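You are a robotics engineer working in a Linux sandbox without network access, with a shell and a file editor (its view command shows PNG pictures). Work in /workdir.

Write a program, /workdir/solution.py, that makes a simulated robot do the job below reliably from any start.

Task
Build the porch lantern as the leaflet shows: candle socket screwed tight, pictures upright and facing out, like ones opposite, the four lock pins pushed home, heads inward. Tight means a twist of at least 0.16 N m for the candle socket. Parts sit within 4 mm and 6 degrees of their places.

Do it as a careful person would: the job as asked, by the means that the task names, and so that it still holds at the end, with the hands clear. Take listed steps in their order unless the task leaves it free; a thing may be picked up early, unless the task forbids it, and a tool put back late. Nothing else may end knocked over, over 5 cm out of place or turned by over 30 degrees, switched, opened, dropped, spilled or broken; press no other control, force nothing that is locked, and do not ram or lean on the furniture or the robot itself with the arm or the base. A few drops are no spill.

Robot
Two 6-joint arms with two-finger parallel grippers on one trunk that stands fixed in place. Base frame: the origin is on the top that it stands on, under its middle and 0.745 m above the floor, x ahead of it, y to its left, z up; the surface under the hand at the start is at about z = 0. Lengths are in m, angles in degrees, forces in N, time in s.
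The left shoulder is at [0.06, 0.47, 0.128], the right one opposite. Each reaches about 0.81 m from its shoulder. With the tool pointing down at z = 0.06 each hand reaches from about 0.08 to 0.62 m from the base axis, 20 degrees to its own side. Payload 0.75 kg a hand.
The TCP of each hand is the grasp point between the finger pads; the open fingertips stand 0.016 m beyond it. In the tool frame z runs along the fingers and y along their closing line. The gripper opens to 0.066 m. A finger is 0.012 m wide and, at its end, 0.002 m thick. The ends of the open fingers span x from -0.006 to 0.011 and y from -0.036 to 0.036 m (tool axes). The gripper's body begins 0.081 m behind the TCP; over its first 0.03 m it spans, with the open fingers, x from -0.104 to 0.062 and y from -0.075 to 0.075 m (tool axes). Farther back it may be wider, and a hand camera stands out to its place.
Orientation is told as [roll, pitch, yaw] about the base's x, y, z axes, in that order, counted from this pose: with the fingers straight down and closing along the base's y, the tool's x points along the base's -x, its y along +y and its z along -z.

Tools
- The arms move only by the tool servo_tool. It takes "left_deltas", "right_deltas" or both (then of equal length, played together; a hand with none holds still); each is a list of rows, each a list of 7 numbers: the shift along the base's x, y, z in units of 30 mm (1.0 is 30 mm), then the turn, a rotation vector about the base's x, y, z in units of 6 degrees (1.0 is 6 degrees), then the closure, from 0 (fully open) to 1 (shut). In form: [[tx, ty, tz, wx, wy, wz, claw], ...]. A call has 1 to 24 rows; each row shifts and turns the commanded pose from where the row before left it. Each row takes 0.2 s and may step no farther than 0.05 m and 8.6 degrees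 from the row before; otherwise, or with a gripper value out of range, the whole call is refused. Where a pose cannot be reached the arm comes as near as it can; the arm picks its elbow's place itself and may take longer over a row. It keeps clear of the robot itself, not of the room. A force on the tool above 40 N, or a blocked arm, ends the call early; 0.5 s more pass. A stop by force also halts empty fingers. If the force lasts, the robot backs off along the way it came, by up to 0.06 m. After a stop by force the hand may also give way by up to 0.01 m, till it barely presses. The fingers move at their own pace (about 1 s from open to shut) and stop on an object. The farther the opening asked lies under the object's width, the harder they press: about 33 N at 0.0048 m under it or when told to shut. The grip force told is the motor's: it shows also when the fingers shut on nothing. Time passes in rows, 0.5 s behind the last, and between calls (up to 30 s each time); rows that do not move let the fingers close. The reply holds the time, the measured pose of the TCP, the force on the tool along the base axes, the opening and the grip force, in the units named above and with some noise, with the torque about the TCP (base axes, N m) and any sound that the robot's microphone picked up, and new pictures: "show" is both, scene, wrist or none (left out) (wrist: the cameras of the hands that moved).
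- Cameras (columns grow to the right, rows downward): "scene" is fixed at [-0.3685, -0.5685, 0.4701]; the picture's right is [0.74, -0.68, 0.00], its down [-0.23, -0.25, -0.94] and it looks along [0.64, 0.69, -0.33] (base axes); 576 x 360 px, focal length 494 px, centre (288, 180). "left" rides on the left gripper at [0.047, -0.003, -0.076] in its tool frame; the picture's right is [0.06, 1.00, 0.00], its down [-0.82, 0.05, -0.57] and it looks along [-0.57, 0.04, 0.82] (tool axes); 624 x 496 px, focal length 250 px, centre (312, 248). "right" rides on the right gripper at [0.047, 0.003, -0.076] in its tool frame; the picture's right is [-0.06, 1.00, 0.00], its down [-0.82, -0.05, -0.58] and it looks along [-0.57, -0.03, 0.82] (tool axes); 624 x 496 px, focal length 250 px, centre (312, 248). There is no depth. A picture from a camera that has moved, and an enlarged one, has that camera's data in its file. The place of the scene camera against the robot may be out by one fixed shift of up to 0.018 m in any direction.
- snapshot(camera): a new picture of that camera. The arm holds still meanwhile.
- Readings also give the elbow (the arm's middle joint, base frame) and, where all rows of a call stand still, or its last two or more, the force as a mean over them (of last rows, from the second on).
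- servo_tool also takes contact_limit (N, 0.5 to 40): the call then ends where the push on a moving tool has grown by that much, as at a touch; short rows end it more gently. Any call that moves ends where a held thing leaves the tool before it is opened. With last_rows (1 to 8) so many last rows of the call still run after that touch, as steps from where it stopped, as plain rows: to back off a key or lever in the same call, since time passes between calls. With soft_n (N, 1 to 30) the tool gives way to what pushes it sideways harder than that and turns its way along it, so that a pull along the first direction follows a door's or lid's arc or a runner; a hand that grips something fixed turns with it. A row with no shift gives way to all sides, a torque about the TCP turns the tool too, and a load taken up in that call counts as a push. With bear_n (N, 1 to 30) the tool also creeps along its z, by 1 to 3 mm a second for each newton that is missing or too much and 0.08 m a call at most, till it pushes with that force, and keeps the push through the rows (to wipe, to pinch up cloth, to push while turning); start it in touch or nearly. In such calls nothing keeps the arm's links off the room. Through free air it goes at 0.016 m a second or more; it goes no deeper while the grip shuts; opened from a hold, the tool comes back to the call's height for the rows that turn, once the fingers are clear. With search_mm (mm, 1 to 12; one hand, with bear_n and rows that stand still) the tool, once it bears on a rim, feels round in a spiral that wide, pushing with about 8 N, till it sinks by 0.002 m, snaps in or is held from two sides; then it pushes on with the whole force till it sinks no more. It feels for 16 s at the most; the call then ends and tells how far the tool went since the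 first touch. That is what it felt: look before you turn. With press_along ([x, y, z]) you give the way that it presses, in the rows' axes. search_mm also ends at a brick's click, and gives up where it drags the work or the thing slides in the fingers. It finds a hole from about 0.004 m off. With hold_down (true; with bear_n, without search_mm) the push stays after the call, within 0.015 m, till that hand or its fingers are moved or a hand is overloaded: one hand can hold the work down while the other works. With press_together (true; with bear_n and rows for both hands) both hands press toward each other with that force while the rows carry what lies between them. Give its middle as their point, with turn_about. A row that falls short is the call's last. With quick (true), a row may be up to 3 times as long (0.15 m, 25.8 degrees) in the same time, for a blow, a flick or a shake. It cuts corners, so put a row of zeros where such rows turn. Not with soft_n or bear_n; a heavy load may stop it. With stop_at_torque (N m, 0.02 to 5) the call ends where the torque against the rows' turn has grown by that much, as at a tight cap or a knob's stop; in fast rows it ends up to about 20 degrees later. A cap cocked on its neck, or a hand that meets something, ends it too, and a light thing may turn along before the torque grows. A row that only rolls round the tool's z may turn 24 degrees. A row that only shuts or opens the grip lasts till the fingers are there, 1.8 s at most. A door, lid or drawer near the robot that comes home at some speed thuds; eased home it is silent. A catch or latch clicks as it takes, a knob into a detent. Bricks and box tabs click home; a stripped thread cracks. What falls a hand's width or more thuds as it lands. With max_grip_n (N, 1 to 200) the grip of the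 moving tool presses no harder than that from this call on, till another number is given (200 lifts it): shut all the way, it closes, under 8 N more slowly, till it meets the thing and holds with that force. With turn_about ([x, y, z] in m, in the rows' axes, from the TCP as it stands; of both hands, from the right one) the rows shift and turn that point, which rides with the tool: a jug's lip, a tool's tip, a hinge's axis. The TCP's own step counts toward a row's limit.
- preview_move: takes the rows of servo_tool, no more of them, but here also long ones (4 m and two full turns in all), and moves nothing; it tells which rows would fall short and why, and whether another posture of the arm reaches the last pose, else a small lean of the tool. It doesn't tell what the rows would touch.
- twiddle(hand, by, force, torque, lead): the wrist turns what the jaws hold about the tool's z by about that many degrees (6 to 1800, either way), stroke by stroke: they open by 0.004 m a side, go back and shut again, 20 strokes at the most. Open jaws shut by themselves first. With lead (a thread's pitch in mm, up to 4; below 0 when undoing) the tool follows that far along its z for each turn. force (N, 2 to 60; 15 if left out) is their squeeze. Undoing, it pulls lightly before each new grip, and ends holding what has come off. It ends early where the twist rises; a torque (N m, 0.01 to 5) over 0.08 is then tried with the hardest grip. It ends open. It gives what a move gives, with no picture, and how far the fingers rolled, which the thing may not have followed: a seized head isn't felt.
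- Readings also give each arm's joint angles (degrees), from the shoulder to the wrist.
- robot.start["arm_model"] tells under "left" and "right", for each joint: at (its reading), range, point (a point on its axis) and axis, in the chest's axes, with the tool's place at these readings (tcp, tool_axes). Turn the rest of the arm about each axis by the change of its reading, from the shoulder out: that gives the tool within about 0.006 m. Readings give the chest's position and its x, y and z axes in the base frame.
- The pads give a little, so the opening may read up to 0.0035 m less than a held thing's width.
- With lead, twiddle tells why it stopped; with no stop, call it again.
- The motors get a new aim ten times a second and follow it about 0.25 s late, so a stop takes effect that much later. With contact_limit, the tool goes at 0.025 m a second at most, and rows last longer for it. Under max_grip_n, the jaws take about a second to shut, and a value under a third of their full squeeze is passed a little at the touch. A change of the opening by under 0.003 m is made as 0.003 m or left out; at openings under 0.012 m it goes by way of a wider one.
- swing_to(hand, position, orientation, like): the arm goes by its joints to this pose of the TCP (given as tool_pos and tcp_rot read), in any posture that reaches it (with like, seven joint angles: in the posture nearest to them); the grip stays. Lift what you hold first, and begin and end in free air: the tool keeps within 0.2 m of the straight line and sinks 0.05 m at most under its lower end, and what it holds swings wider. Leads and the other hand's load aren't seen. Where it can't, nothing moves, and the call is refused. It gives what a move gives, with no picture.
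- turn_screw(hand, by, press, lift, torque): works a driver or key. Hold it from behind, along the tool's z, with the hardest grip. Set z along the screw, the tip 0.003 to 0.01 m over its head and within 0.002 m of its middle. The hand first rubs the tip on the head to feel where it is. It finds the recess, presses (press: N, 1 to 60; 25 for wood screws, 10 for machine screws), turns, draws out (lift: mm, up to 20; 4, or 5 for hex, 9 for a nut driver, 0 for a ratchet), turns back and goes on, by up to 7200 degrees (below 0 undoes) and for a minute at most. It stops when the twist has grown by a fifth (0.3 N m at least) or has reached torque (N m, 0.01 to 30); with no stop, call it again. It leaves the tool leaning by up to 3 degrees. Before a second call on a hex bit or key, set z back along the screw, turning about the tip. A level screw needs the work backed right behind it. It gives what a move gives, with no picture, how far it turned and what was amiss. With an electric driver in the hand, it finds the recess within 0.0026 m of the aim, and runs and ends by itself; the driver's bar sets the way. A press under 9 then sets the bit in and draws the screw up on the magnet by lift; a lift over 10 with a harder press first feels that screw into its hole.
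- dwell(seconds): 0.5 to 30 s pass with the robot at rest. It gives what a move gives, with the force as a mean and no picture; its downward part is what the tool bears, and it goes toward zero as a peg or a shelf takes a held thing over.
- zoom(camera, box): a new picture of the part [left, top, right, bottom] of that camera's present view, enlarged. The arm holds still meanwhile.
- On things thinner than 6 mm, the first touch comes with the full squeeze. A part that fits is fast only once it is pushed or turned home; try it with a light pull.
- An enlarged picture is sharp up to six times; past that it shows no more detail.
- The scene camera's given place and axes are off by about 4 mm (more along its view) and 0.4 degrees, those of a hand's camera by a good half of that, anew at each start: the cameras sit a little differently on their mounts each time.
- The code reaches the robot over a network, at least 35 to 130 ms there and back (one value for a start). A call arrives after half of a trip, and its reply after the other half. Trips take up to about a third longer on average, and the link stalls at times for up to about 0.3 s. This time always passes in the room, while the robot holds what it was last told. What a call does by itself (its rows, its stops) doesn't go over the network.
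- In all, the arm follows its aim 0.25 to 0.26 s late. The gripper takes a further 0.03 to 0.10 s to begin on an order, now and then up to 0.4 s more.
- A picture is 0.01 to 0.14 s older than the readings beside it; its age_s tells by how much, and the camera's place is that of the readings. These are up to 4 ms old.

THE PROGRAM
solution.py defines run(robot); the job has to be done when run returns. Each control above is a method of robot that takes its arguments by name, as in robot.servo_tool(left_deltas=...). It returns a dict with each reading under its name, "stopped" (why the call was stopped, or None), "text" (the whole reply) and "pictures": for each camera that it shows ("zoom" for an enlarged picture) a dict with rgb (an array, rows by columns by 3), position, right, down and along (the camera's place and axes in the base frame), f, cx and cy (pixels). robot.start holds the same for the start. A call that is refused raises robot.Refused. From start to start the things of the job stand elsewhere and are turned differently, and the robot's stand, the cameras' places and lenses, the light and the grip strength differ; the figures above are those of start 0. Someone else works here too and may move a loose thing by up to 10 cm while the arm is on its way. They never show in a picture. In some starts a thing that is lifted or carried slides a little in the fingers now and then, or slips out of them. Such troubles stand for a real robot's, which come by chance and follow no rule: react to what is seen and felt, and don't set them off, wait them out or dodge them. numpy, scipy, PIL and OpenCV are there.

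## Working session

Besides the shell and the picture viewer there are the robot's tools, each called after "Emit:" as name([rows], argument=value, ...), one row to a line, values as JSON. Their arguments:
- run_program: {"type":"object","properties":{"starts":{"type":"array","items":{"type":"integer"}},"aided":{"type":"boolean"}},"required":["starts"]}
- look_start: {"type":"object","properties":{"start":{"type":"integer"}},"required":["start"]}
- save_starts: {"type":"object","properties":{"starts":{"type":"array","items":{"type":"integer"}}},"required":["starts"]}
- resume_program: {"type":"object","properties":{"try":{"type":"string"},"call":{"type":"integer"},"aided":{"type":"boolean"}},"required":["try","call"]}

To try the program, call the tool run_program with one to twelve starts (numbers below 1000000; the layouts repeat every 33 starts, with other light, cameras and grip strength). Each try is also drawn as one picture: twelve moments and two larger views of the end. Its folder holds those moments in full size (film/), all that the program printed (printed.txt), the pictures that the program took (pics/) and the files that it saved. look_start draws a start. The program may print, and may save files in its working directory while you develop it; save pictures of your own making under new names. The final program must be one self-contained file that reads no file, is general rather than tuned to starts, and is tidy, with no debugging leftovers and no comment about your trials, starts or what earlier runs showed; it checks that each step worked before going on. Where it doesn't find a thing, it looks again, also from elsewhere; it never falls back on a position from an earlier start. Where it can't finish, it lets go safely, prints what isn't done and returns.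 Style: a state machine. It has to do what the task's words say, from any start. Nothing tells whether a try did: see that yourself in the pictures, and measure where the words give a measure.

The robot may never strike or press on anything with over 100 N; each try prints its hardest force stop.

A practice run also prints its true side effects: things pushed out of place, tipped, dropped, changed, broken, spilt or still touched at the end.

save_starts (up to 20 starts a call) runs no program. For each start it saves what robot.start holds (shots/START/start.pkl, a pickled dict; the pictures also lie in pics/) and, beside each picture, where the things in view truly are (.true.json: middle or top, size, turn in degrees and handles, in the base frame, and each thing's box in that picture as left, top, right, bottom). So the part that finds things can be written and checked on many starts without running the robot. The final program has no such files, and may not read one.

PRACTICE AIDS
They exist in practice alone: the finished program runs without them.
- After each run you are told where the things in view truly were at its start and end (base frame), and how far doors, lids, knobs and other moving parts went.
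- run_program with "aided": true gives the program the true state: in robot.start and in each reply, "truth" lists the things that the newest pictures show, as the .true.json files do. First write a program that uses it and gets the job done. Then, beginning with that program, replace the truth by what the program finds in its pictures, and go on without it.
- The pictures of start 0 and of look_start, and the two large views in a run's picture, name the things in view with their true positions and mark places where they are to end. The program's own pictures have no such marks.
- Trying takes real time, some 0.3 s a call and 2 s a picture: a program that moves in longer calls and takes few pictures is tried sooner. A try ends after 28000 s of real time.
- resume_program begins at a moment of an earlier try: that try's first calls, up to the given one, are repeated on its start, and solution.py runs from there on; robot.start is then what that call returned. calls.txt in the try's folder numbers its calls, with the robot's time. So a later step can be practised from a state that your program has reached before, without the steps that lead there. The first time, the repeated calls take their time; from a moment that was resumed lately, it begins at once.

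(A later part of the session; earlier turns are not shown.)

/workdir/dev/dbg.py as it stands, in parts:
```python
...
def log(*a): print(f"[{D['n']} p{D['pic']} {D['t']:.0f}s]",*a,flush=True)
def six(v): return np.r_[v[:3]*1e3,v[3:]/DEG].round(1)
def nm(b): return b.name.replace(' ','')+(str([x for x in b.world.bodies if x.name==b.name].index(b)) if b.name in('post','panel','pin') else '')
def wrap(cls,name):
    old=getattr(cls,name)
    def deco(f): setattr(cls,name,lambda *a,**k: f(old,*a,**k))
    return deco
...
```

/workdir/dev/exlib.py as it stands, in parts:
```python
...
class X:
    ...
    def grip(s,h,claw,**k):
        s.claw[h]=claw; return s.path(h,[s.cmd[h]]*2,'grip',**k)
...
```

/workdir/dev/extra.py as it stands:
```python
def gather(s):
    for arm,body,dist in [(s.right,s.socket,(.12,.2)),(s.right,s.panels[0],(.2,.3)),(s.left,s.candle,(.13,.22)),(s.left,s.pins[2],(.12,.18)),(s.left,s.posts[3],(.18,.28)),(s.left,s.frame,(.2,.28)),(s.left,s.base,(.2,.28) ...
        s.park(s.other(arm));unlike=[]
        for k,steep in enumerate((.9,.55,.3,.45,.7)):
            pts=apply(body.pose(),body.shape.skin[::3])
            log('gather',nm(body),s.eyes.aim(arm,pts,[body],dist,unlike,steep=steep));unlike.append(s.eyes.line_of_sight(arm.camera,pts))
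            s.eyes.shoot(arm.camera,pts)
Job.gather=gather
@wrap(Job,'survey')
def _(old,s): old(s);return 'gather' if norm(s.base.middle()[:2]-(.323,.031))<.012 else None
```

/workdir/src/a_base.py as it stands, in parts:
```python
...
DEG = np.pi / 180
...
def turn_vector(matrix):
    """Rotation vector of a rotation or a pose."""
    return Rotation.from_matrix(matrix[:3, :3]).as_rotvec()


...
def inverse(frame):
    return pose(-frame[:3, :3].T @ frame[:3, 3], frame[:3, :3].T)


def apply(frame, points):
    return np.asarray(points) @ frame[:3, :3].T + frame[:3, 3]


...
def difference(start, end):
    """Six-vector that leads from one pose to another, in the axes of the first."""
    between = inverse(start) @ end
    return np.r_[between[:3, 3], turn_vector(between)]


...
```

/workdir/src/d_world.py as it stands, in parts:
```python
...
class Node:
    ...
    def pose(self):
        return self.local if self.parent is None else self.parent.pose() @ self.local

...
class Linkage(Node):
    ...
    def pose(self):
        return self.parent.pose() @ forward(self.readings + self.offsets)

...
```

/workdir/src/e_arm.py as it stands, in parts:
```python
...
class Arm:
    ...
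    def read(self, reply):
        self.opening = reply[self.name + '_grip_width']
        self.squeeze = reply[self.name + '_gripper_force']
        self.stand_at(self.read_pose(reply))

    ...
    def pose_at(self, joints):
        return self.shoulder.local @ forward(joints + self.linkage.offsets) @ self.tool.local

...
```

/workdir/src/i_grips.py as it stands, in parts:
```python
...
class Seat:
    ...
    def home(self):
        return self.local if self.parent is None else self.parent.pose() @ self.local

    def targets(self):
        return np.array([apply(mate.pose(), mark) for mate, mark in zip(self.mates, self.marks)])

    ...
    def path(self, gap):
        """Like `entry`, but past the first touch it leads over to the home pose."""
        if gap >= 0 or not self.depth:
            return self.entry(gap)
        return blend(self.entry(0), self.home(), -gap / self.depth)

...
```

```bash
cd /workdir; cat src/z_job.py dev/build.sh dev/dbg.py dev/load.py dev/fake.py dev/plan.py dev/truth.py dev/mont.py; ls runs | tail -20
```

```text
# ---------------------------------------------------------------- the job

class Job:
    """The state machine. Each state is a method that returns the next state."""

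    def __init__(self, robot):
        self.world = World()
        self.link = Link(robot, self.world)
        self.left, self.right = (Arm(self.world, self.link, name) for name in ('left', 'right'))
        self.eyes = Eyes(self.world, self.link)
        add = self.world.add
        self.base, self.frame = add('base', BASE), add('frame', FRAME)
        self.socket, self.candle = add('socket', SOCKET), add('candle', CANDLE)
        self.holder, self.rack = add('post holder', POST_HOLDER), add('panel holder', PANEL_HOLDER)
        self.leaflet = add('leaflet', LEAFLET)
        self.posts = [add('post', POST) for _ in range(4)]
        self.panels = [add('panel', PANEL) for _ in range(4)]
        self.pins = [add('pin', PIN) for _ in range(4)]
        self.state = 'calibrate'

    def run(self):
        while self.state:
            self.state = getattr(self, self.state)()

    def other(self, arm):
        return self.right if arm is self.left else self.left

    def park(self, arm):
        joints = np.array([-25 * arm.side, -42, 108, 0, 80, 0]) * DEG
        if norm(joints - arm.joints) > 0.1:
            travel(arm, joints)

    def calibrate(self):
        """Finds the base and learns from it how the arms truly stand."""
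        self.world.floor, self.world.area[1, 0] = 0.215, 0.52
        for arm in self.world.arms:
            arm.glide(raised(arm.pose(), max(0.29 - arm.pose()[2, 3], 0.01)), 0.02)
        self.park(self.right)
        for _ in range(8):
            if not self.base.known:
                self.eyes.scan(self.left, [self.base], np.array([0.34, 0.08, 0]))
        album = self.eyes.calibrate(self.left, self.base, 6)
        self.park(self.left)
        album += self.eyes.calibrate(self.right, self.base, 6)
        self.eyes.recalibrate(self.base, album)
        return 'survey'

    def survey(self):
        """Looks over the table till every part is found."""
        self.eyes.times_seen[:] = 0
        wanted = [self.leaflet, self.holder, *self.panels, self.frame, self.socket, self.candle, *self.pins]
        for arm in [self.right] * 3 + [self.left] * 4 + ([self.right] * 2 + [self.left] * 2) * 3:
            if all(body.known for body in wanted):
                break
            self.park(self.other(arm))
            self.eyes.scan(arm, wanted)
            self.fill_holders()
        self.world.floor, self.world.area = 0.0, WORK_AREA
        return None

    def fill_holders(self):
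        """A found holder tells where its posts are, and the panels where their holder is."""
        if self.holder.known and not self.posts[0].known:
            for post, place in zip(self.posts, POST_PLACES):
                post.put(self.holder, self.holder.pose() @ pose(place * MM), spread(0.6, [0.5, 0.5, 2]))
        if all(panel.known for panel in self.panels) and not self.rack.known:
            middle = np.mean([panel.pose()[:3, 3] for panel in self.panels], axis=0) * (1, 1, 0)
            self.rack.put(None, pose(middle, rot_z(yaw_of(self.panels[0].pose()))),
                          spread([3, 5, 0.3], [0.1, 0.1, 2]))


def run(robot):
    Job(robot).run()
#!/bin/bash
# usage: build.sh [resume pkl|-] [stop expr over s,name] ; dev build with harness
cd /workdir; R=${1:--}; [ "$R" = "-" ] && R=None || R="'/workdir/$R'"
{ cat src/*.py dev/dbg.py; echo "RESUME=$R"; echo "STOP=lambda s,name: ${2:-False}"; echo "STATES=[k for k,v in vars(Job).items() if callable(v) and v.__code__.co_argcount==1 and k not in('run','fill_holders') and (k in('calibrate',) or \"return '%s'\"%k in SRC or \"else '%s'\"%k in SRC)]" | sed "s/^/SRC=$(cat src/*.py | grep -o "\(return\|else\) '[a-z_]*'" | sort -u | tr '\n' ' ' | sed 's/^/"/;s/$/"/')\n/"; [ -f dev/extra.py ] && cat dev/extra.py; } > solution.py
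python -c "exec(open('/workdir/solution.py').read());print(STATES)"


# ================= dev harness =================
import pickle,io,os,time,traceback,sys
np.set_printoptions(precision=2,suppress=True,linewidth=200)
G=globals();D=dict(n=0,pic=0,job=None,truth=None,t=0,t0=time.time())
class Pk(pickle.Pickler):
    def persistent_id(s,o):
        if isinstance(o,(Shape,Pattern)) or (isinstance(o,type) and G.get(o.__name__) is o):
            for k,v in G.items():
                if v is o: return k
            for k,v in PATTERNS.items():
                if v is o: return 'PATTERNS["%s"]'%k
                if v.shape is o: return 'PATTERNS["%s"].shape'%k
        if o is D.get('robot',D): return 'D.get("robot")'
class Up(pickle.Unpickler):
    def persistent_load(s,k): return eval(k,G)
def dump(o,f):
    with open(f,'wb') as h: Pk(h).dump(o)
def undump(f): return Up(open(f,'rb')).load()
def log(*a): print(f"[{D['n']} p{D['pic']} {D['t']:.0f}s]",*a,flush=True)
def six(v): return np.r_[v[:3]*1e3,v[3:]/DEG].round(1)
def nm(b): return b.name.replace(' ','')+(str([x for x in b.world.bodies if x.name==b.name].index(b)) if b.name in('post','panel','pin') else '')
def wrap(cls,name):
    old=getattr(cls,name)
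    def deco(f): setattr(cls,name,lambda *a,**k: f(old,*a,**k))
    return deco
def overlay(p):
    if not hasattr(p,'im'): p.im=cv2.resize((255*(p.rgb[:,:,::-1]/255.)**.75).astype(np.uint8),None,fx=1.5,fy=1.5,interpolation=cv2.INTER_CUBIC)
    return p.im
def show(im,fit,s=1.5):
    for u,n,m in zip(fit.samples.pixels,fit.samples.normals,fit.matches):
        t=np.array([n[1],-n[0]])*1.5;a,b=((u-t+.5)*s-.5)*16,((u+t+.5)*s-.5)*16
        cv2.line(im,tuple(a.astype(int)),tuple(b.astype(int)),(0 if fit.good else 255,int(255*min(1,2*m)),int(255*min(1,2-2*m))),1,cv2.LINE_AA,4)
@wrap(Link,'call')
def _(old,s,name,**k):
    D['n']+=1;r=old(s,name,**k);D['t']=r.get('time',D['t']);D['reply']=r
    if r.get('truth'): D['truth']=r['truth']
    if r['stopped']: log('STOPPED',name,r['stopped'])
    snd=[l for l in r['text'].split('\n') if 'sound' in l.lower() or 'heard' in l.lower()]
    if snd: log(snd)
    return r
@wrap(Eyes,'shoot')
def _(old,s,*a,**k):
    p=old(s,*a,**k)
    if p is not None:
        D['pic']+=1;p.id=D['pic'];ok,enc=cv2.imencode('.png',p.rgb)
        dump((s.world,p.camera,dict(f=p.focal,cx=p.centre[0]+.5,cy=p.centre[1]+.5),enc),f'w{p.id:03d}.pkl');cv2.imwrite(f'o{p.id:03d}.jpg',overlay(p))
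    return p
@wrap(World,'fit')
def _(old,s,p,b,*a,**k):
    e=inverse(p.camera.pose())@b.pose();f=old(s,p,b,*a,**k)
    if f:
        D.setdefault('fits',[]).append(f"{nm(b)} {f.count} {f.support:.2f} s{f.surprise:.1f}{'' if f.good else ' BAD'} {norm((f.relative-e)[:3]@np.r_[f.samples.points.mean(0),1])*1e3:.1f}")
        if not D.get('inm'): log(p.camera.name,'fit',D['fits'].pop())
        show(overlay(p),f)
        if hasattr(p,'id'): cv2.imwrite(f'o{p.id:03d}.jpg',p.im)
    return f
@wrap(World,'measure')
def _(old,s,p,*a,**k):
    D['inm']=1;D['fits']=[];r=old(s,p,*a,**k);D['inm']=0;log(f'o{getattr(p,"id",0):03d}',p.camera.name,'z%.1f'%(p.focal/p.camera.lens.focal),'|'.join(D['fits']));return r
def reload_pic(f):
    w,cam,d,enc=undump(f);d['rgb']=cv2.imdecode(enc,1);return w,Picture(d,cam)
def report(job):
    for a in job.world.arms: log(a.name,'off',a.linkage.offsets/DEG,'sh',six(difference(a.nominal,a.shoulder.local)),'cam',six(difference(a.mount,a.camera.local)))
    log('; '.join(f"{nm(b)} {(b.middle()*1e3).round().astype(int)} {yaw_of(b.pose())/DEG:.0f}" if b.known else nm(b)+' ???' for b in job.world.bodies))
def run(robot):
    D['robot']=robot
    if RESUME:
        job,D['n'],D['pic']=undump(RESUME);job.link.robot=robot
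    else: job=Job(robot)
    D['job']=job
    for name in STATES:
        @wrap(Job,name)
        def _(old,s,*a,name=name):
            if not a:
                dump((s,D['n'],D['pic']),f"s{D['n']:04d}_{name}.pkl");log('==',name,f"real {time.time()-D['t0']:.0f} cpu {time.process_time():.0f}")
                if STOP(s,name): raise KeyboardInterrupt
            try: return old(s,*a)
            except StepFailed as e: log('FAILED',name,e);raise
    try: job.run()
    except KeyboardInterrupt: pass
    except Exception: traceback.print_exc(file=sys.stdout)
    report(job);dump((job,D['n'],D['pic']),'end.pkl');log(f"real {time.time()-D['t0']:.0f} cpu {time.process_time():.0f}")
import sys,os
os.chdir('/workdir')
import glob
exec(''.join(open(f).read() for f in sorted(glob.glob('/workdir/src/*.py')))+open('/workdir/dev/dbg.py').read(),globals())
exec(open('/workdir/dev/load.py').read())
sys.path.insert(0,'/workdir/dev')
from truth import things
class FakeRobot:
    Refused=KeyError
    def __init__(s,k): s.start=pickle.load(open(f'/workdir/shots/{k}/start.pkl','rb'))
def fake(k):
    job=Job(FakeRobot(k));T=things(k);S=spread(.5,.3);used=set()
    K={'lantern base':'base','battery candle':'candle','grooved post':'post','lock pin':'pin','maple panel':'panel','pine panel':'panel','lantern frame':'frame','candle socket':'socket','panel holder':'panel holder','post holder':'post holder'}
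    for t in T:
        n=K.get(t['name'])
        if not n: continue
        b=next((b for b in job.world.bodies if b.name==n and not b.known),None)
        if b is None: continue
        c=np.array(t['centre']);c[2]=t['foot_top_z'][0]
        b.put(None,pose(c,rot_z(t['yaw']*DEG+np.pi*(n=='pin')))@pose({'post':(0,0,.022),'pin':(-.006,0,0)}.get(n,(0,0,0))),S)
        b.sunk={'post':.022,'panel':.018}.get(n,0);b.kind=t['name'].split()[0]
    P=[p for p in job.posts if p.known]
    if not job.holder.known and P: job.holder.put(None,pose(np.mean([p.pose()[:3,3] for p in P],0)*(1,1,0),P[0].pose()[:3,:3]),S)
    P=[p for p in job.panels if p.known]
    if not job.rack.known and P: job.rack.put(None,pose(np.mean([p.pose()[:3,3] for p in P],0)*(1,1,0),P[0].pose()[:3,:3]),S)
    job.leaflet.put(None,pose((max(job.base.pose()[0,3]+.16,.55),.08,0)),S)
    return job
exec(open('/workdir/dev/fake.py').read())
S=spread(.5,.3)
def do(job,bodies,seats,out):
    for rep in range(3):
        bodies=[b for b in bodies if b.known and b.seat is None]
        if not bodies: out.append('-');return
        c,m=Planner(job.world).best(bodies,seats)
        if m is None: out.append('NONE');m=Move(bodies[0],None,None,seats[0]);break
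        d=lambda m:f"{m.arm.name[0]}{m.grip.lean}"+(f"s{m.short*1e3:.0f}" if m.short and m.body.shape is PANEL else '')
        if m.then: out.append(f"{d(m)}>>{d(m.then)}:{c:.1f}");m=m.then;break
        if m.seat.parent is None: out.append(f"T{d(m)}");m.body.put(None,m.seat.home(),S);m.body.sunk=0;continue
        out.append(f"{d(m)}:{c:.1f}");break
    m.body.put(m.seat.parent,m.seat.home(),S);m.body.seat=m.seat
    return m
for k in eval(sys.argv[1]):
    job=fake(k);out=[];t=time.time();b=job.base
    do(job,[job.socket],socket_seats(b),out)
    if not job.socket.known: job.socket.put(b,socket_seats(b)[0].home(),S)
    do(job,[job.candle],candle_seats(job.socket),out);out.append('|')
    seats=[post_seat(b,c) for c in range(4)];posts=[None]*4;free=list(seats)
    for _ in range(4):
        m=do(job,job.posts,free,out)
        if m: posts[seats.index(m.seat)]=m.body;free.remove(m.seat)
    if None in posts: print(k,' '.join(out));continue
    out.append('|');pl=Planner(job.world);q=int(np.argmin([pl.direct([job.frame],[frame_seat(b,posts,q),frame_seat(b,posts,q+2)])[0] for q in (0,1)])) if job.frame.known else 0
    for kind,qq in(('maple',q),('pine',1-q)):
        free=[panel_seat(b,posts,s) for s in(qq,qq+2)]
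        for _ in range(2):
            m=do(job,[p for p in job.panels if getattr(p,'kind','')==kind],free,out)
            if m: free.remove(m.seat)
    out.append('|');do(job,[job.frame],[frame_seat(b,posts,q),frame_seat(b,posts,q+2)],out);out.append('|')
    free=[pin_seat(p) for p in posts]
    for _ in range(4):
        m=do(job,job.pins,free,out)
        if m: free.remove(m.seat)
    print(k,' '.join(out),f'{time.time()-t:.0f}s',flush=True)
import json,numpy as np
def things(s):
    th={}
    for c in ('scene','left','right'):
        for t in json.load(open(f'/workdir/shots/{s}/pics/000_{c}.true.json'))['things']: th[(t['name'],tuple(t['centre']))]=t
    return list(th.values())
import sys,cv2,numpy as np
def mont(fs,out,cols=3,w=624,h=496):
    ims=[]
    for f in fs:
        im=cv2.imread(f) if isinstance(f,str) else f
        s=min(w/im.shape[1],h/im.shape[0])
        r=cv2.resize(im,None,fx=s,fy=s,interpolation=cv2.INTER_AREA if s<1 else cv2.INTER_CUBIC)
        t=np.zeros((h,w,3),np.uint8);t[:r.shape[0],:r.shape[1]]=r[:h,:w]
        if isinstance(f,str): cv2.putText(t,f.split('/')[-1][:-4],(3,14),0,.5,(0,255,255),1)
        ims.append(t)
    while len(ims)%cols: ims.append(np.zeros_like(ims[0]))
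    cv2.imwrite(out,np.vstack([np.hstack(ims[i:i+cols]) for i in range(0,len(ims),cols)]))
if __name__=='__main__':
    cols=int(sys.argv[1]);w=int(sys.argv[2])
    mont(sys.argv[3:],'/workdir/dev/a.png',cols,w,int(w*496/624))
002_start1
004_start0
005_start0
006_start0
007_start0
008_start0
009_start0
010_start0
011_start0
012_start0
013_start0
014_start0
015_start0
016_start0
017_start0
018_start0
018_start1
018_start2
018_start3
```

View /workdir/start0/pics/000_scene.png

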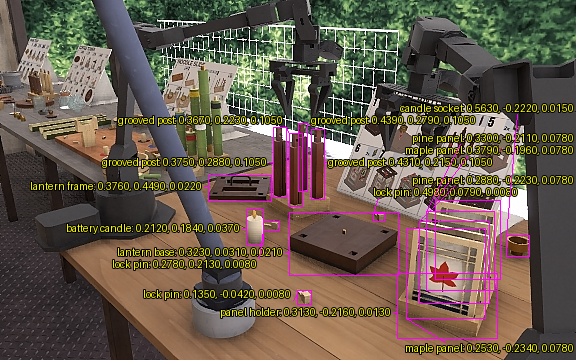

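```bash
cd /workdir; ls runs/018_start1 | head -100 | tr '\n' ' '; tail -3 runs/018_start1/calls.txt | cut -c1-200; cat shots/1/pics/000_scene.true.json | head -c 2500; for k in 0 1 2 3; do tail -1 runs/018_start$k/calls.txt | cut -c1-100; done
```

```text
calls.txt end.pkl film film.png o001.jpg o002.jpg o003.jpg o004.jpg o005.jpg o006.jpg o007.jpg o008.jpg o009.jpg o010.jpg o011.jpg o012.jpg o013.jpg o014.jpg o015.jpg o016.jpg o017.jpg o018.jpg o019.jpg o020.jpg o021.jpg o022.jpg o023.jpg o024.jpg o025.jpg o026.jpg o027.jpg o028.jpg o029.jpg o030.jpg o031.jpg o032.jpg o033.jpg o034.jpg o035.jpg o036.jpg o037.jpg pics printed.txt s0000_calibrate.pkl s0048_survey.pkl solution.py w001.pkl w002.pkl w003.pkl w004.pkl w005.pkl w006.pkl w007.pkl w008.pkl w009.pkl w010.pkl w011.pkl w012.pkl w013.pkl w014.pkl w015.pkl w016.pkl w017.pkl w018.pkl w019.pkl w020.pkl w021.pkl w022.pkl w023.pkl w024.pkl w025.pkl w026.pkl w027.pkl w028.pkl w029.pkl w030.pkl w031.pkl w032.pkl w033.pkl w034.pkl w035.pkl w036.pkl w037.pkl 79 172.5 s servo_tool
80 172.6 s snapshot
81 173.1 s zoom
{"time_s": 0.0, "things": [{"name": "lantern base", "centre": [0.319, 0.095, 0.021], "size": [0.16, 0.16, 0.042], "yaw": 90.0, "tilt": 0, "foot_top_z": [0.0, 0.042], "box": [243, 206, 314, 238]}, {"name": "battery candle", "centre": [0.152, 0.033, 0.037], "size": [0.034, 0.034, 0.073], "yaw": 161.0, "tilt": 0, "foot_top_z": [0.0, 0.073], "box": [337, 200, 350, 227]}, {"name": "grooved post", "centre": [0.428, 0.342, 0.105], "size": [0.022, 0.022, 0.193], "yaw": -122.0, "tilt": 0, "foot_top_z": [0.009, 0.202], "box": [200, 171, 216, 246]}, {"name": "lock pin", "centre": [0.177, 0.243, 0.008], "size": [0.04, 0.012, 0.016], "yaw": 1.0, "tilt": 0, "foot_top_z": [0.0, 0.016], "box": [315, 243, 332, 251]}, {"name": "grooved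 post", "centre": [0.484, 0.308, 0.105], "size": [0.022, 0.022, 0.193], "yaw": -32.0, "tilt": 0, "foot_top_z": [0.009, 0.202], "box": [184, 167, 199, 240]}, {"name": "lock pin", "centre": [0.203, 0.315, 0.008], "size": [0.04, 0.012, 0.016], "yaw": 103.0, "tilt": 0, "foot_top_z": [0.0, 0.016], "box": [305, 255, 310, 264]}, {"name": "grooved post", "centre": [0.394, 0.286, 0.105], "size": [0.022, 0.022, 0.193], "yaw": -122.0, "tilt": 0, "foot_top_z": [0.009, 0.202], "box": [223, 167, 238, 239]}, {"name": "lock pin", "centre": [0.331, 0.375, 0.008], "size": [0.04, 0.012, 0.016], "yaw": -100.0, "tilt": 0, "foot_top_z": [0.0, 0.016], "box": [241, 256, 252, 269]}, {"name": "grooved post", "centre": [0.45, 0.252, 0.105], "size": [0.022, 0.022, 0.193], "yaw": -32.0, "tilt": 0, "foot_top_z": [0.009, 0.202], "box": [209, 163, 221, 232]}, {"name": "lock pin", "centre": [0.193, 0.42, 0.008], "size": [0.04, 0.012, 0.016], "yaw": 95.0, "tilt": 0, "foot_top_z": [0.0, 0.016], "box": [299, 274, 306, 284]}, {"name": "maple panel", "centre": [0.264, -0.223, 0.078], "size": [0.106, 0.005, 0.139], "yaw": -60.0, "tilt": 3, "foot_top_z": [0.008, 0.147], "box": [311, 153, 326, 196]}, {"name": "pine panel", "centre": [0.296, -0.205, 0.078], "size": [0.106, 0.005, 0.139], "yaw": -60.0, "tilt": 3, "foot_top_z": [0.008, 0.147], "box": [301, 154, 316, 197]}, {"name": "maple panel", "centre": [0.378, -0.157, 0.078], "size": [0.106, 0.005, 0.139], "yaw": -60.0, "tilt": 3, "foot_top_z": [0.008, 0.147], "box": [274, 155, 287, 199]}, {"name": "pine panel", "centre": [0.334, -0.182, 0.078], "size": [0.106, 0.005, 0.139], "yaw": -60.0, "tilt": 3, "foot_top_z": [0.008, 0.147], "box": [289, 155, 303, 198]}, {"name": "lantern frame", "centre": [0.512, 0.486, 0.022], "size": [0.152,214 460.1 s servo_tool
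81 173.1 s zoom
129 297.8 s zoom
76 168.3 s zoom
```

```bash
cd /workdir; mv dev/extra.py dev/extra_dims.py
python - <<'E'
import re
p='dev/dbg.py';s=open(p).read()
s=s.replace('''def log(*a): print(f"[{D['n']} p{D['pic']} {D['t']:.0f}s]",*a,flush=True)''','''def log(*a):
    if D.get('robot') is None: return print(f"[{D['n']} p{D['pic']}]",*a,flush=True)
    with open('log.txt','a') as h: print(f"[{D['n']} p{D['pic']} {D['t']:.0f}s]",*a,file=h)
def say(*a): log(*a);print(f"[{D['n']} {D['t']:.0f}s]",*a,flush=True)''')
s=s.replace("except StepFailed as e: log('FAILED',name,e);raise","except StepFailed as e: say('FAILED',name,e);raise")
s=s.replace('''log(f"real {time.time()-D['t0']:.0f} cpu {time.process_time():.0f}")\n''','''say(f"END {job.state} real {time.time()-D['t0']:.0f} cpu {time.process_time():.0f}")\n''')
s=s.replace("except Exception: traceback.print_exc(file=sys.stdout)","except Exception: say(traceback.format_exc()[-900:])")
s=s.replace("def run(robot):\n    D['robot']=robot",'''@wrap(Arm,'follow')
def _(old,s,path,*a,**k):
    r=old(s,path,*a,**k);g=s.pose_at(path[-1]);rp=D['reply']
    log(' mv',s.name[0],len(path),'' if k.get('free',True) else 'C','at',(s.pose()[:3,3]*1e3).round(1),'miss',((s.pose()-g)[:3,3]*1e3).round(1),(turn_vector(s.pose()@inverse(g))/DEG).round(1),'F',rp[s.name+'_wrist_force'],'w',round(s.opening*1e3,1));return r
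@wrap(Arm,'set_opening')
def _(old,s,o,**k):
    a=s.pose();r=old(s,o,**k);log(' grip',s.name[0],round(o*1e3,1),'->',round(s.opening*1e3,1),s.squeeze,'shift',((s.pose()-a)[:3,3]*1e3).round(1));return r
def dm(m): return f"{nm(m.body)} {m.arm.name} grip{GRIPS[m.body.shape].index(m.grip) if m.grip in GRIPS[m.body.shape] else ''} lean{m.grip.lean} {(m.grip.pose[:3,3]*1e3).round()} -> {(m.seat.home()[:3,3]*1e3).round()} short{m.short*1e3:.0f}"+(' THEN '+dm(m.then) if m.then else '')
@wrap(Planner,'best')
def _(old,s,*a,**k):
    r=old(s,*a,**k);log('PLAN %.1f'%r[0],r[1] and dm(r[1]));return r
@wrap(Seat,'doubt')
def _(old,s,b):
    r=old(s,b);log(' doubt %.2f'%(r*1e3),'miss',((apply(b.pose(),s.keys)-s.targets())*1e3).round(1).tolist() if s.mates else '','inhand',six(difference(inverse(D['job'].move.grip.pose),b.local)));return r
def run(robot):
    D['robot']=robot''')
open(p,'w').write(s)
E
python dev/plan.py "[0,1,3]"
```

```text
[0 p0] PLAN 1.1 socket right grip0 lean0 [ 0.  0. 33.] -> [323.  31.  34.] short0
[0 p0] PLAN 0.8 candle left grip91 lean0 [-2. -1. 51.] -> [323.  31.  49.] short0
[0 p0] PLAN 0.8 post0 left grip102 lean0 [ -0.  -2. 136.] -> [255.  82.  34.] short0
[0 p0] PLAN 0.9 post2 left grip102 lean0 [ -0.  -2. 136.] -> [374.  99.  34.] short0
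[0 p0] PLAN 1.0 post1 left grip104 lean8 [ -0.  -1. 136.] -> [272. -37.  34.] short0
[0 p0] PLAN 1.2 post3 left grip72 lean16 [  0.  -0. 136.] -> [391. -20.  34.] short0
[0 p0] PLAN 1.9 panel2 right grip55 lean-32 [-10.   0. 139.] -> [264.  23.  34.] short0
[0 p0] PLAN 3.6 panel0 right grip33 lean48 [-40.   0. 141.] -> [382.  39.  34.] short48
[0 p0] PLAN 2.1 panel1 right grip20 lean32 [ -3.   0. 142.] -> [331. -28.  34.] short0
[0 p0] PLAN 4.5 panel3 right grip172 lean30 [-50.   0. 140.] -> [156.  90.  76.] short0 THEN panel3 left grip76 lean-48 [  9.   0. 137.] -> [315.  90.  34.] short24
[0 p0] PLAN 1.1 frame left grip0 lean0 [ 2.  0. 19.] -> [323.  31. 174.] short0
[0 p0] PLAN 2.0 pin1 right grip0 lean0 [-5.  0. 20.] -> [278. -36. 186.] short7
[0 p0] PLAN 2.0 pin0 left grip16 lean24 [-6. -0. 22.] -> [256.  76. 186.] short7
[0 p0] PLAN 2.2 pin2 left grip14 lean8 [-9.  0. 21.] -> [368.  98. 186.] short7
0 r0:1.1 l0:0.8 | l0:0.8 l0:0.9 l8:1.0 l16:1.2 | r-32:1.9 r48s48:3.6 r32:2.1 r30>>l-48s24:4.5 | l0:1.1 | r0:2.0 l24:2.0 l8:2.2 - 30s
[0 p0] PLAN 1.8 socket left grip15 lean16 [-2. -1. 33.] -> [140. 160.   0.] short0
[0 p0] PLAN 0.8 socket left grip0 lean0 [ 0.  0. 33.] -> [319.  95.  34.] short0
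[0 p0] PLAN 0.9 candle left grip143 lean0 [ 2. -1. 51.] -> [319.  95.  49.] short0
[0 p0] PLAN 0.8 post2 left grip68 lean0 [ -2.   0. 136.] -> [259. 155.  34.] short0
[0 p0] PLAN 0.8 post0 left grip0 lean0 [  2.   0. 136.] -> [379. 155.  34.] short0
[0 p0] PLAN 0.9 post3 left grip34 lean0 [  0.   2. 136.] -> [259.  35.  34.] short0
[0 p0] PLAN 1.0 post1 left grip104 lean8 [ -0.  -1. 136.] -> [379.  35.  34.] short0
[0 p0] PLAN 3.0 panel2 right grip59 lean-40 [  8.   0. 138.] -> [259.  95.  34.] short16
[0 p0] PLAN 3.3 panel0 right grip184 lean60 [-54.   0.  72.] -> [165. -25. 101.] short0 THEN panel0 left grip50 lean-24 [-11.   0. 140.] -> [379.  95.  34.] short0
[0 p0] PLAN 3.3 panel3 left grip26 lean40 [-22.   0. 141.] -> [319.  35.  34.] short32
[0 p0] PLAN 3.0 panel1 right grip174 lean60 [-54.   0. 137.] -> [154. 173.  68.] short0 THEN panel1 left grip39 lean-8 [  4.   0. 142.] -> [319. 155.  34.] short0
[0 p0] PLAN 1.1 frame left grip13 lean0 [-2.  0. 19.] -> [319.  95. 174.] short0
[0 p0] PLAN 1.8 pin0 left grip0 lean0 [-5.  0. 20.] -> [259. 149. 186.] short7
[0 p0] PLAN 1.8 pin2 left grip13 lean0 [-10.   0.  20.] -> [373. 155. 186.] short7
[0 p0] PLAN 1.9 pin1 left grip15 lean16 [-7. -0. 21.] -> [265.  35. 186.] short7
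[0 p0] PLAN 3.4 pin3 left grip19 lean48 [-2. -0. 21.] -> [140. 240.   0.] short0
[0 p0] PLAN 1.8 pin3 left grip13 lean0 [-10.   0.  20.] -> [379.  41. 186.] short7
1 Tl16 l0:0.8 l0:0.9 | l0:0.8 l0:0.8 l0:0.9 l8:1.0 | r-40s16:3.0 r60>>l-24:3.3 l40s32:3.3 r60>>l-8:3.0 | l0:1.1 | l0:1.8 l0:1.8 l16:1.9 Tl48 l0:1.8 30s
[0 p0] PLAN 1.1 socket left grip0 lean0 [ 0.  0. 33.] -> [454.  60.  34.] short0
[0 p0] PLAN 1.1 candle left grip0 lean0 [ 2.  0. 51.] -> [454.  60.  49.] short0
[0 p0] PLAN 0.9 post0 left grip68 lean0 [ -2.   0. 136.] -> [447. 145.  34.] short0
[0 p0] PLAN 0.9 post2 left grip102 lean0 [ -0.  -2. 136.] -> [369.  53.  34.] short0
[0 p0] PLAN 1.5 post1 left grip109 lean24 [  0.   2. 115.] -> [461. -25.  34.] short0
[0 p0] PLAN 2.0 post3 left grip75 lean24 [  2.  -0. 115.] -> [539.  67.  34.] short0
[0 p0] PLAN 4.3 panel0 left grip31 lean48 [-23.   0. 141.] -> [415.  14.  34.] short40
[0 p0] PLAN inf None
[0 p0] PLAN 3.7 panel1 right grip120 lean48 [ 40.  -0. 141.] -> [408.  99.  34.] short48
[0 p0] PLAN inf None
[0 p0] PLAN 1.2 frame left grip15 lean16 [ 0. -0. 20.] -> [454.  60. 174.] short0
[0 p0] PLAN 1.9 pin0 left grip13 lean0 [-10.   0.  20.] -> [443. 140. 186.] short7
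[0 p0] PLAN 2.2 pin1 left grip3 lean24 [-9.  0. 22.] -> [534.  71. 186.] short7
[0 p0] PLAN 2.4 pin2 left grip11 lean-32 [-0.  0. 19.] -> [374.  49. 186.] short7
3 l0:1.1 l0:1.1 | l0:0.9 l0:0.9 l24:1.5 l24:2.0 | l48s40:4.3 NONE r48s48:3.7 NONE | l16:1.2 | l0:1.9 l24:2.2 l-32:2.4 - 14s
```

```bash
cd /workdir; python dev/mont.py 3 520 runs/007_start0/pics/086*.png runs/007_start0/pics/090*.png runs/007_start0/pics/076*.png runs/007_start0/pics/081*.png runs/007_start0/pics/065*.png runs/007_start0/pics/025*.png 2>&1 || ls runs/007_start0/pics | grep png | tr '\n' ' '
```

```text
[ WARN:0@0.070] global loadsave.cpp:275 findDecoder imread_('runs/007_start0/pics/025*.png'): can't open/read file: check file path/integrity
Traceback (most recent call last):
  File "/workdir/dev/mont.py", line 15, in <module>
    mont(sys.argv[3:],'/workdir/dev/a.png',cols,w,int(w*496/624))
    ~~~~^^^^^^^^^^^^^^^^^^^^^^^^^^^^^^^^^^^^^^^^^^^^^^^^^^^^^^^^^
  File "/workdir/dev/mont.py", line 6, in mont
    s=min(w/im.shape[1],h/im.shape[0])
            ^^^^^^^^
AttributeError: 'NoneType' object has no attribute 'shape'
000_left.png 000_right.png 000_scene.png 004_zoom.png 007_zoom.png 008_left.png 010_left.png 012_left.png 013_zoom.png 016_zoom.png 021_zoom.png 023_zoom.png 027_zoom.png 033_zoom.png 038_zoom.png 043_zoom.png 049_zoom.png 054_zoom.png 059_zoom.png 065_zoom.png 070_zoom.png 076_zoom.png 081_zoom.png 086_zoom.png 090_zoom.png 
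```

```bash
cd /workdir; python dev/mont.py 3 520 runs/007_start0/pics/086*.png runs/007_start0/pics/090*.png runs/007_start0/pics/076*.png runs/007_start0/pics/081*.png runs/007_start0/pics/065*.png runs/007_start0/pics/027*.png
```

```text
(no output)
```

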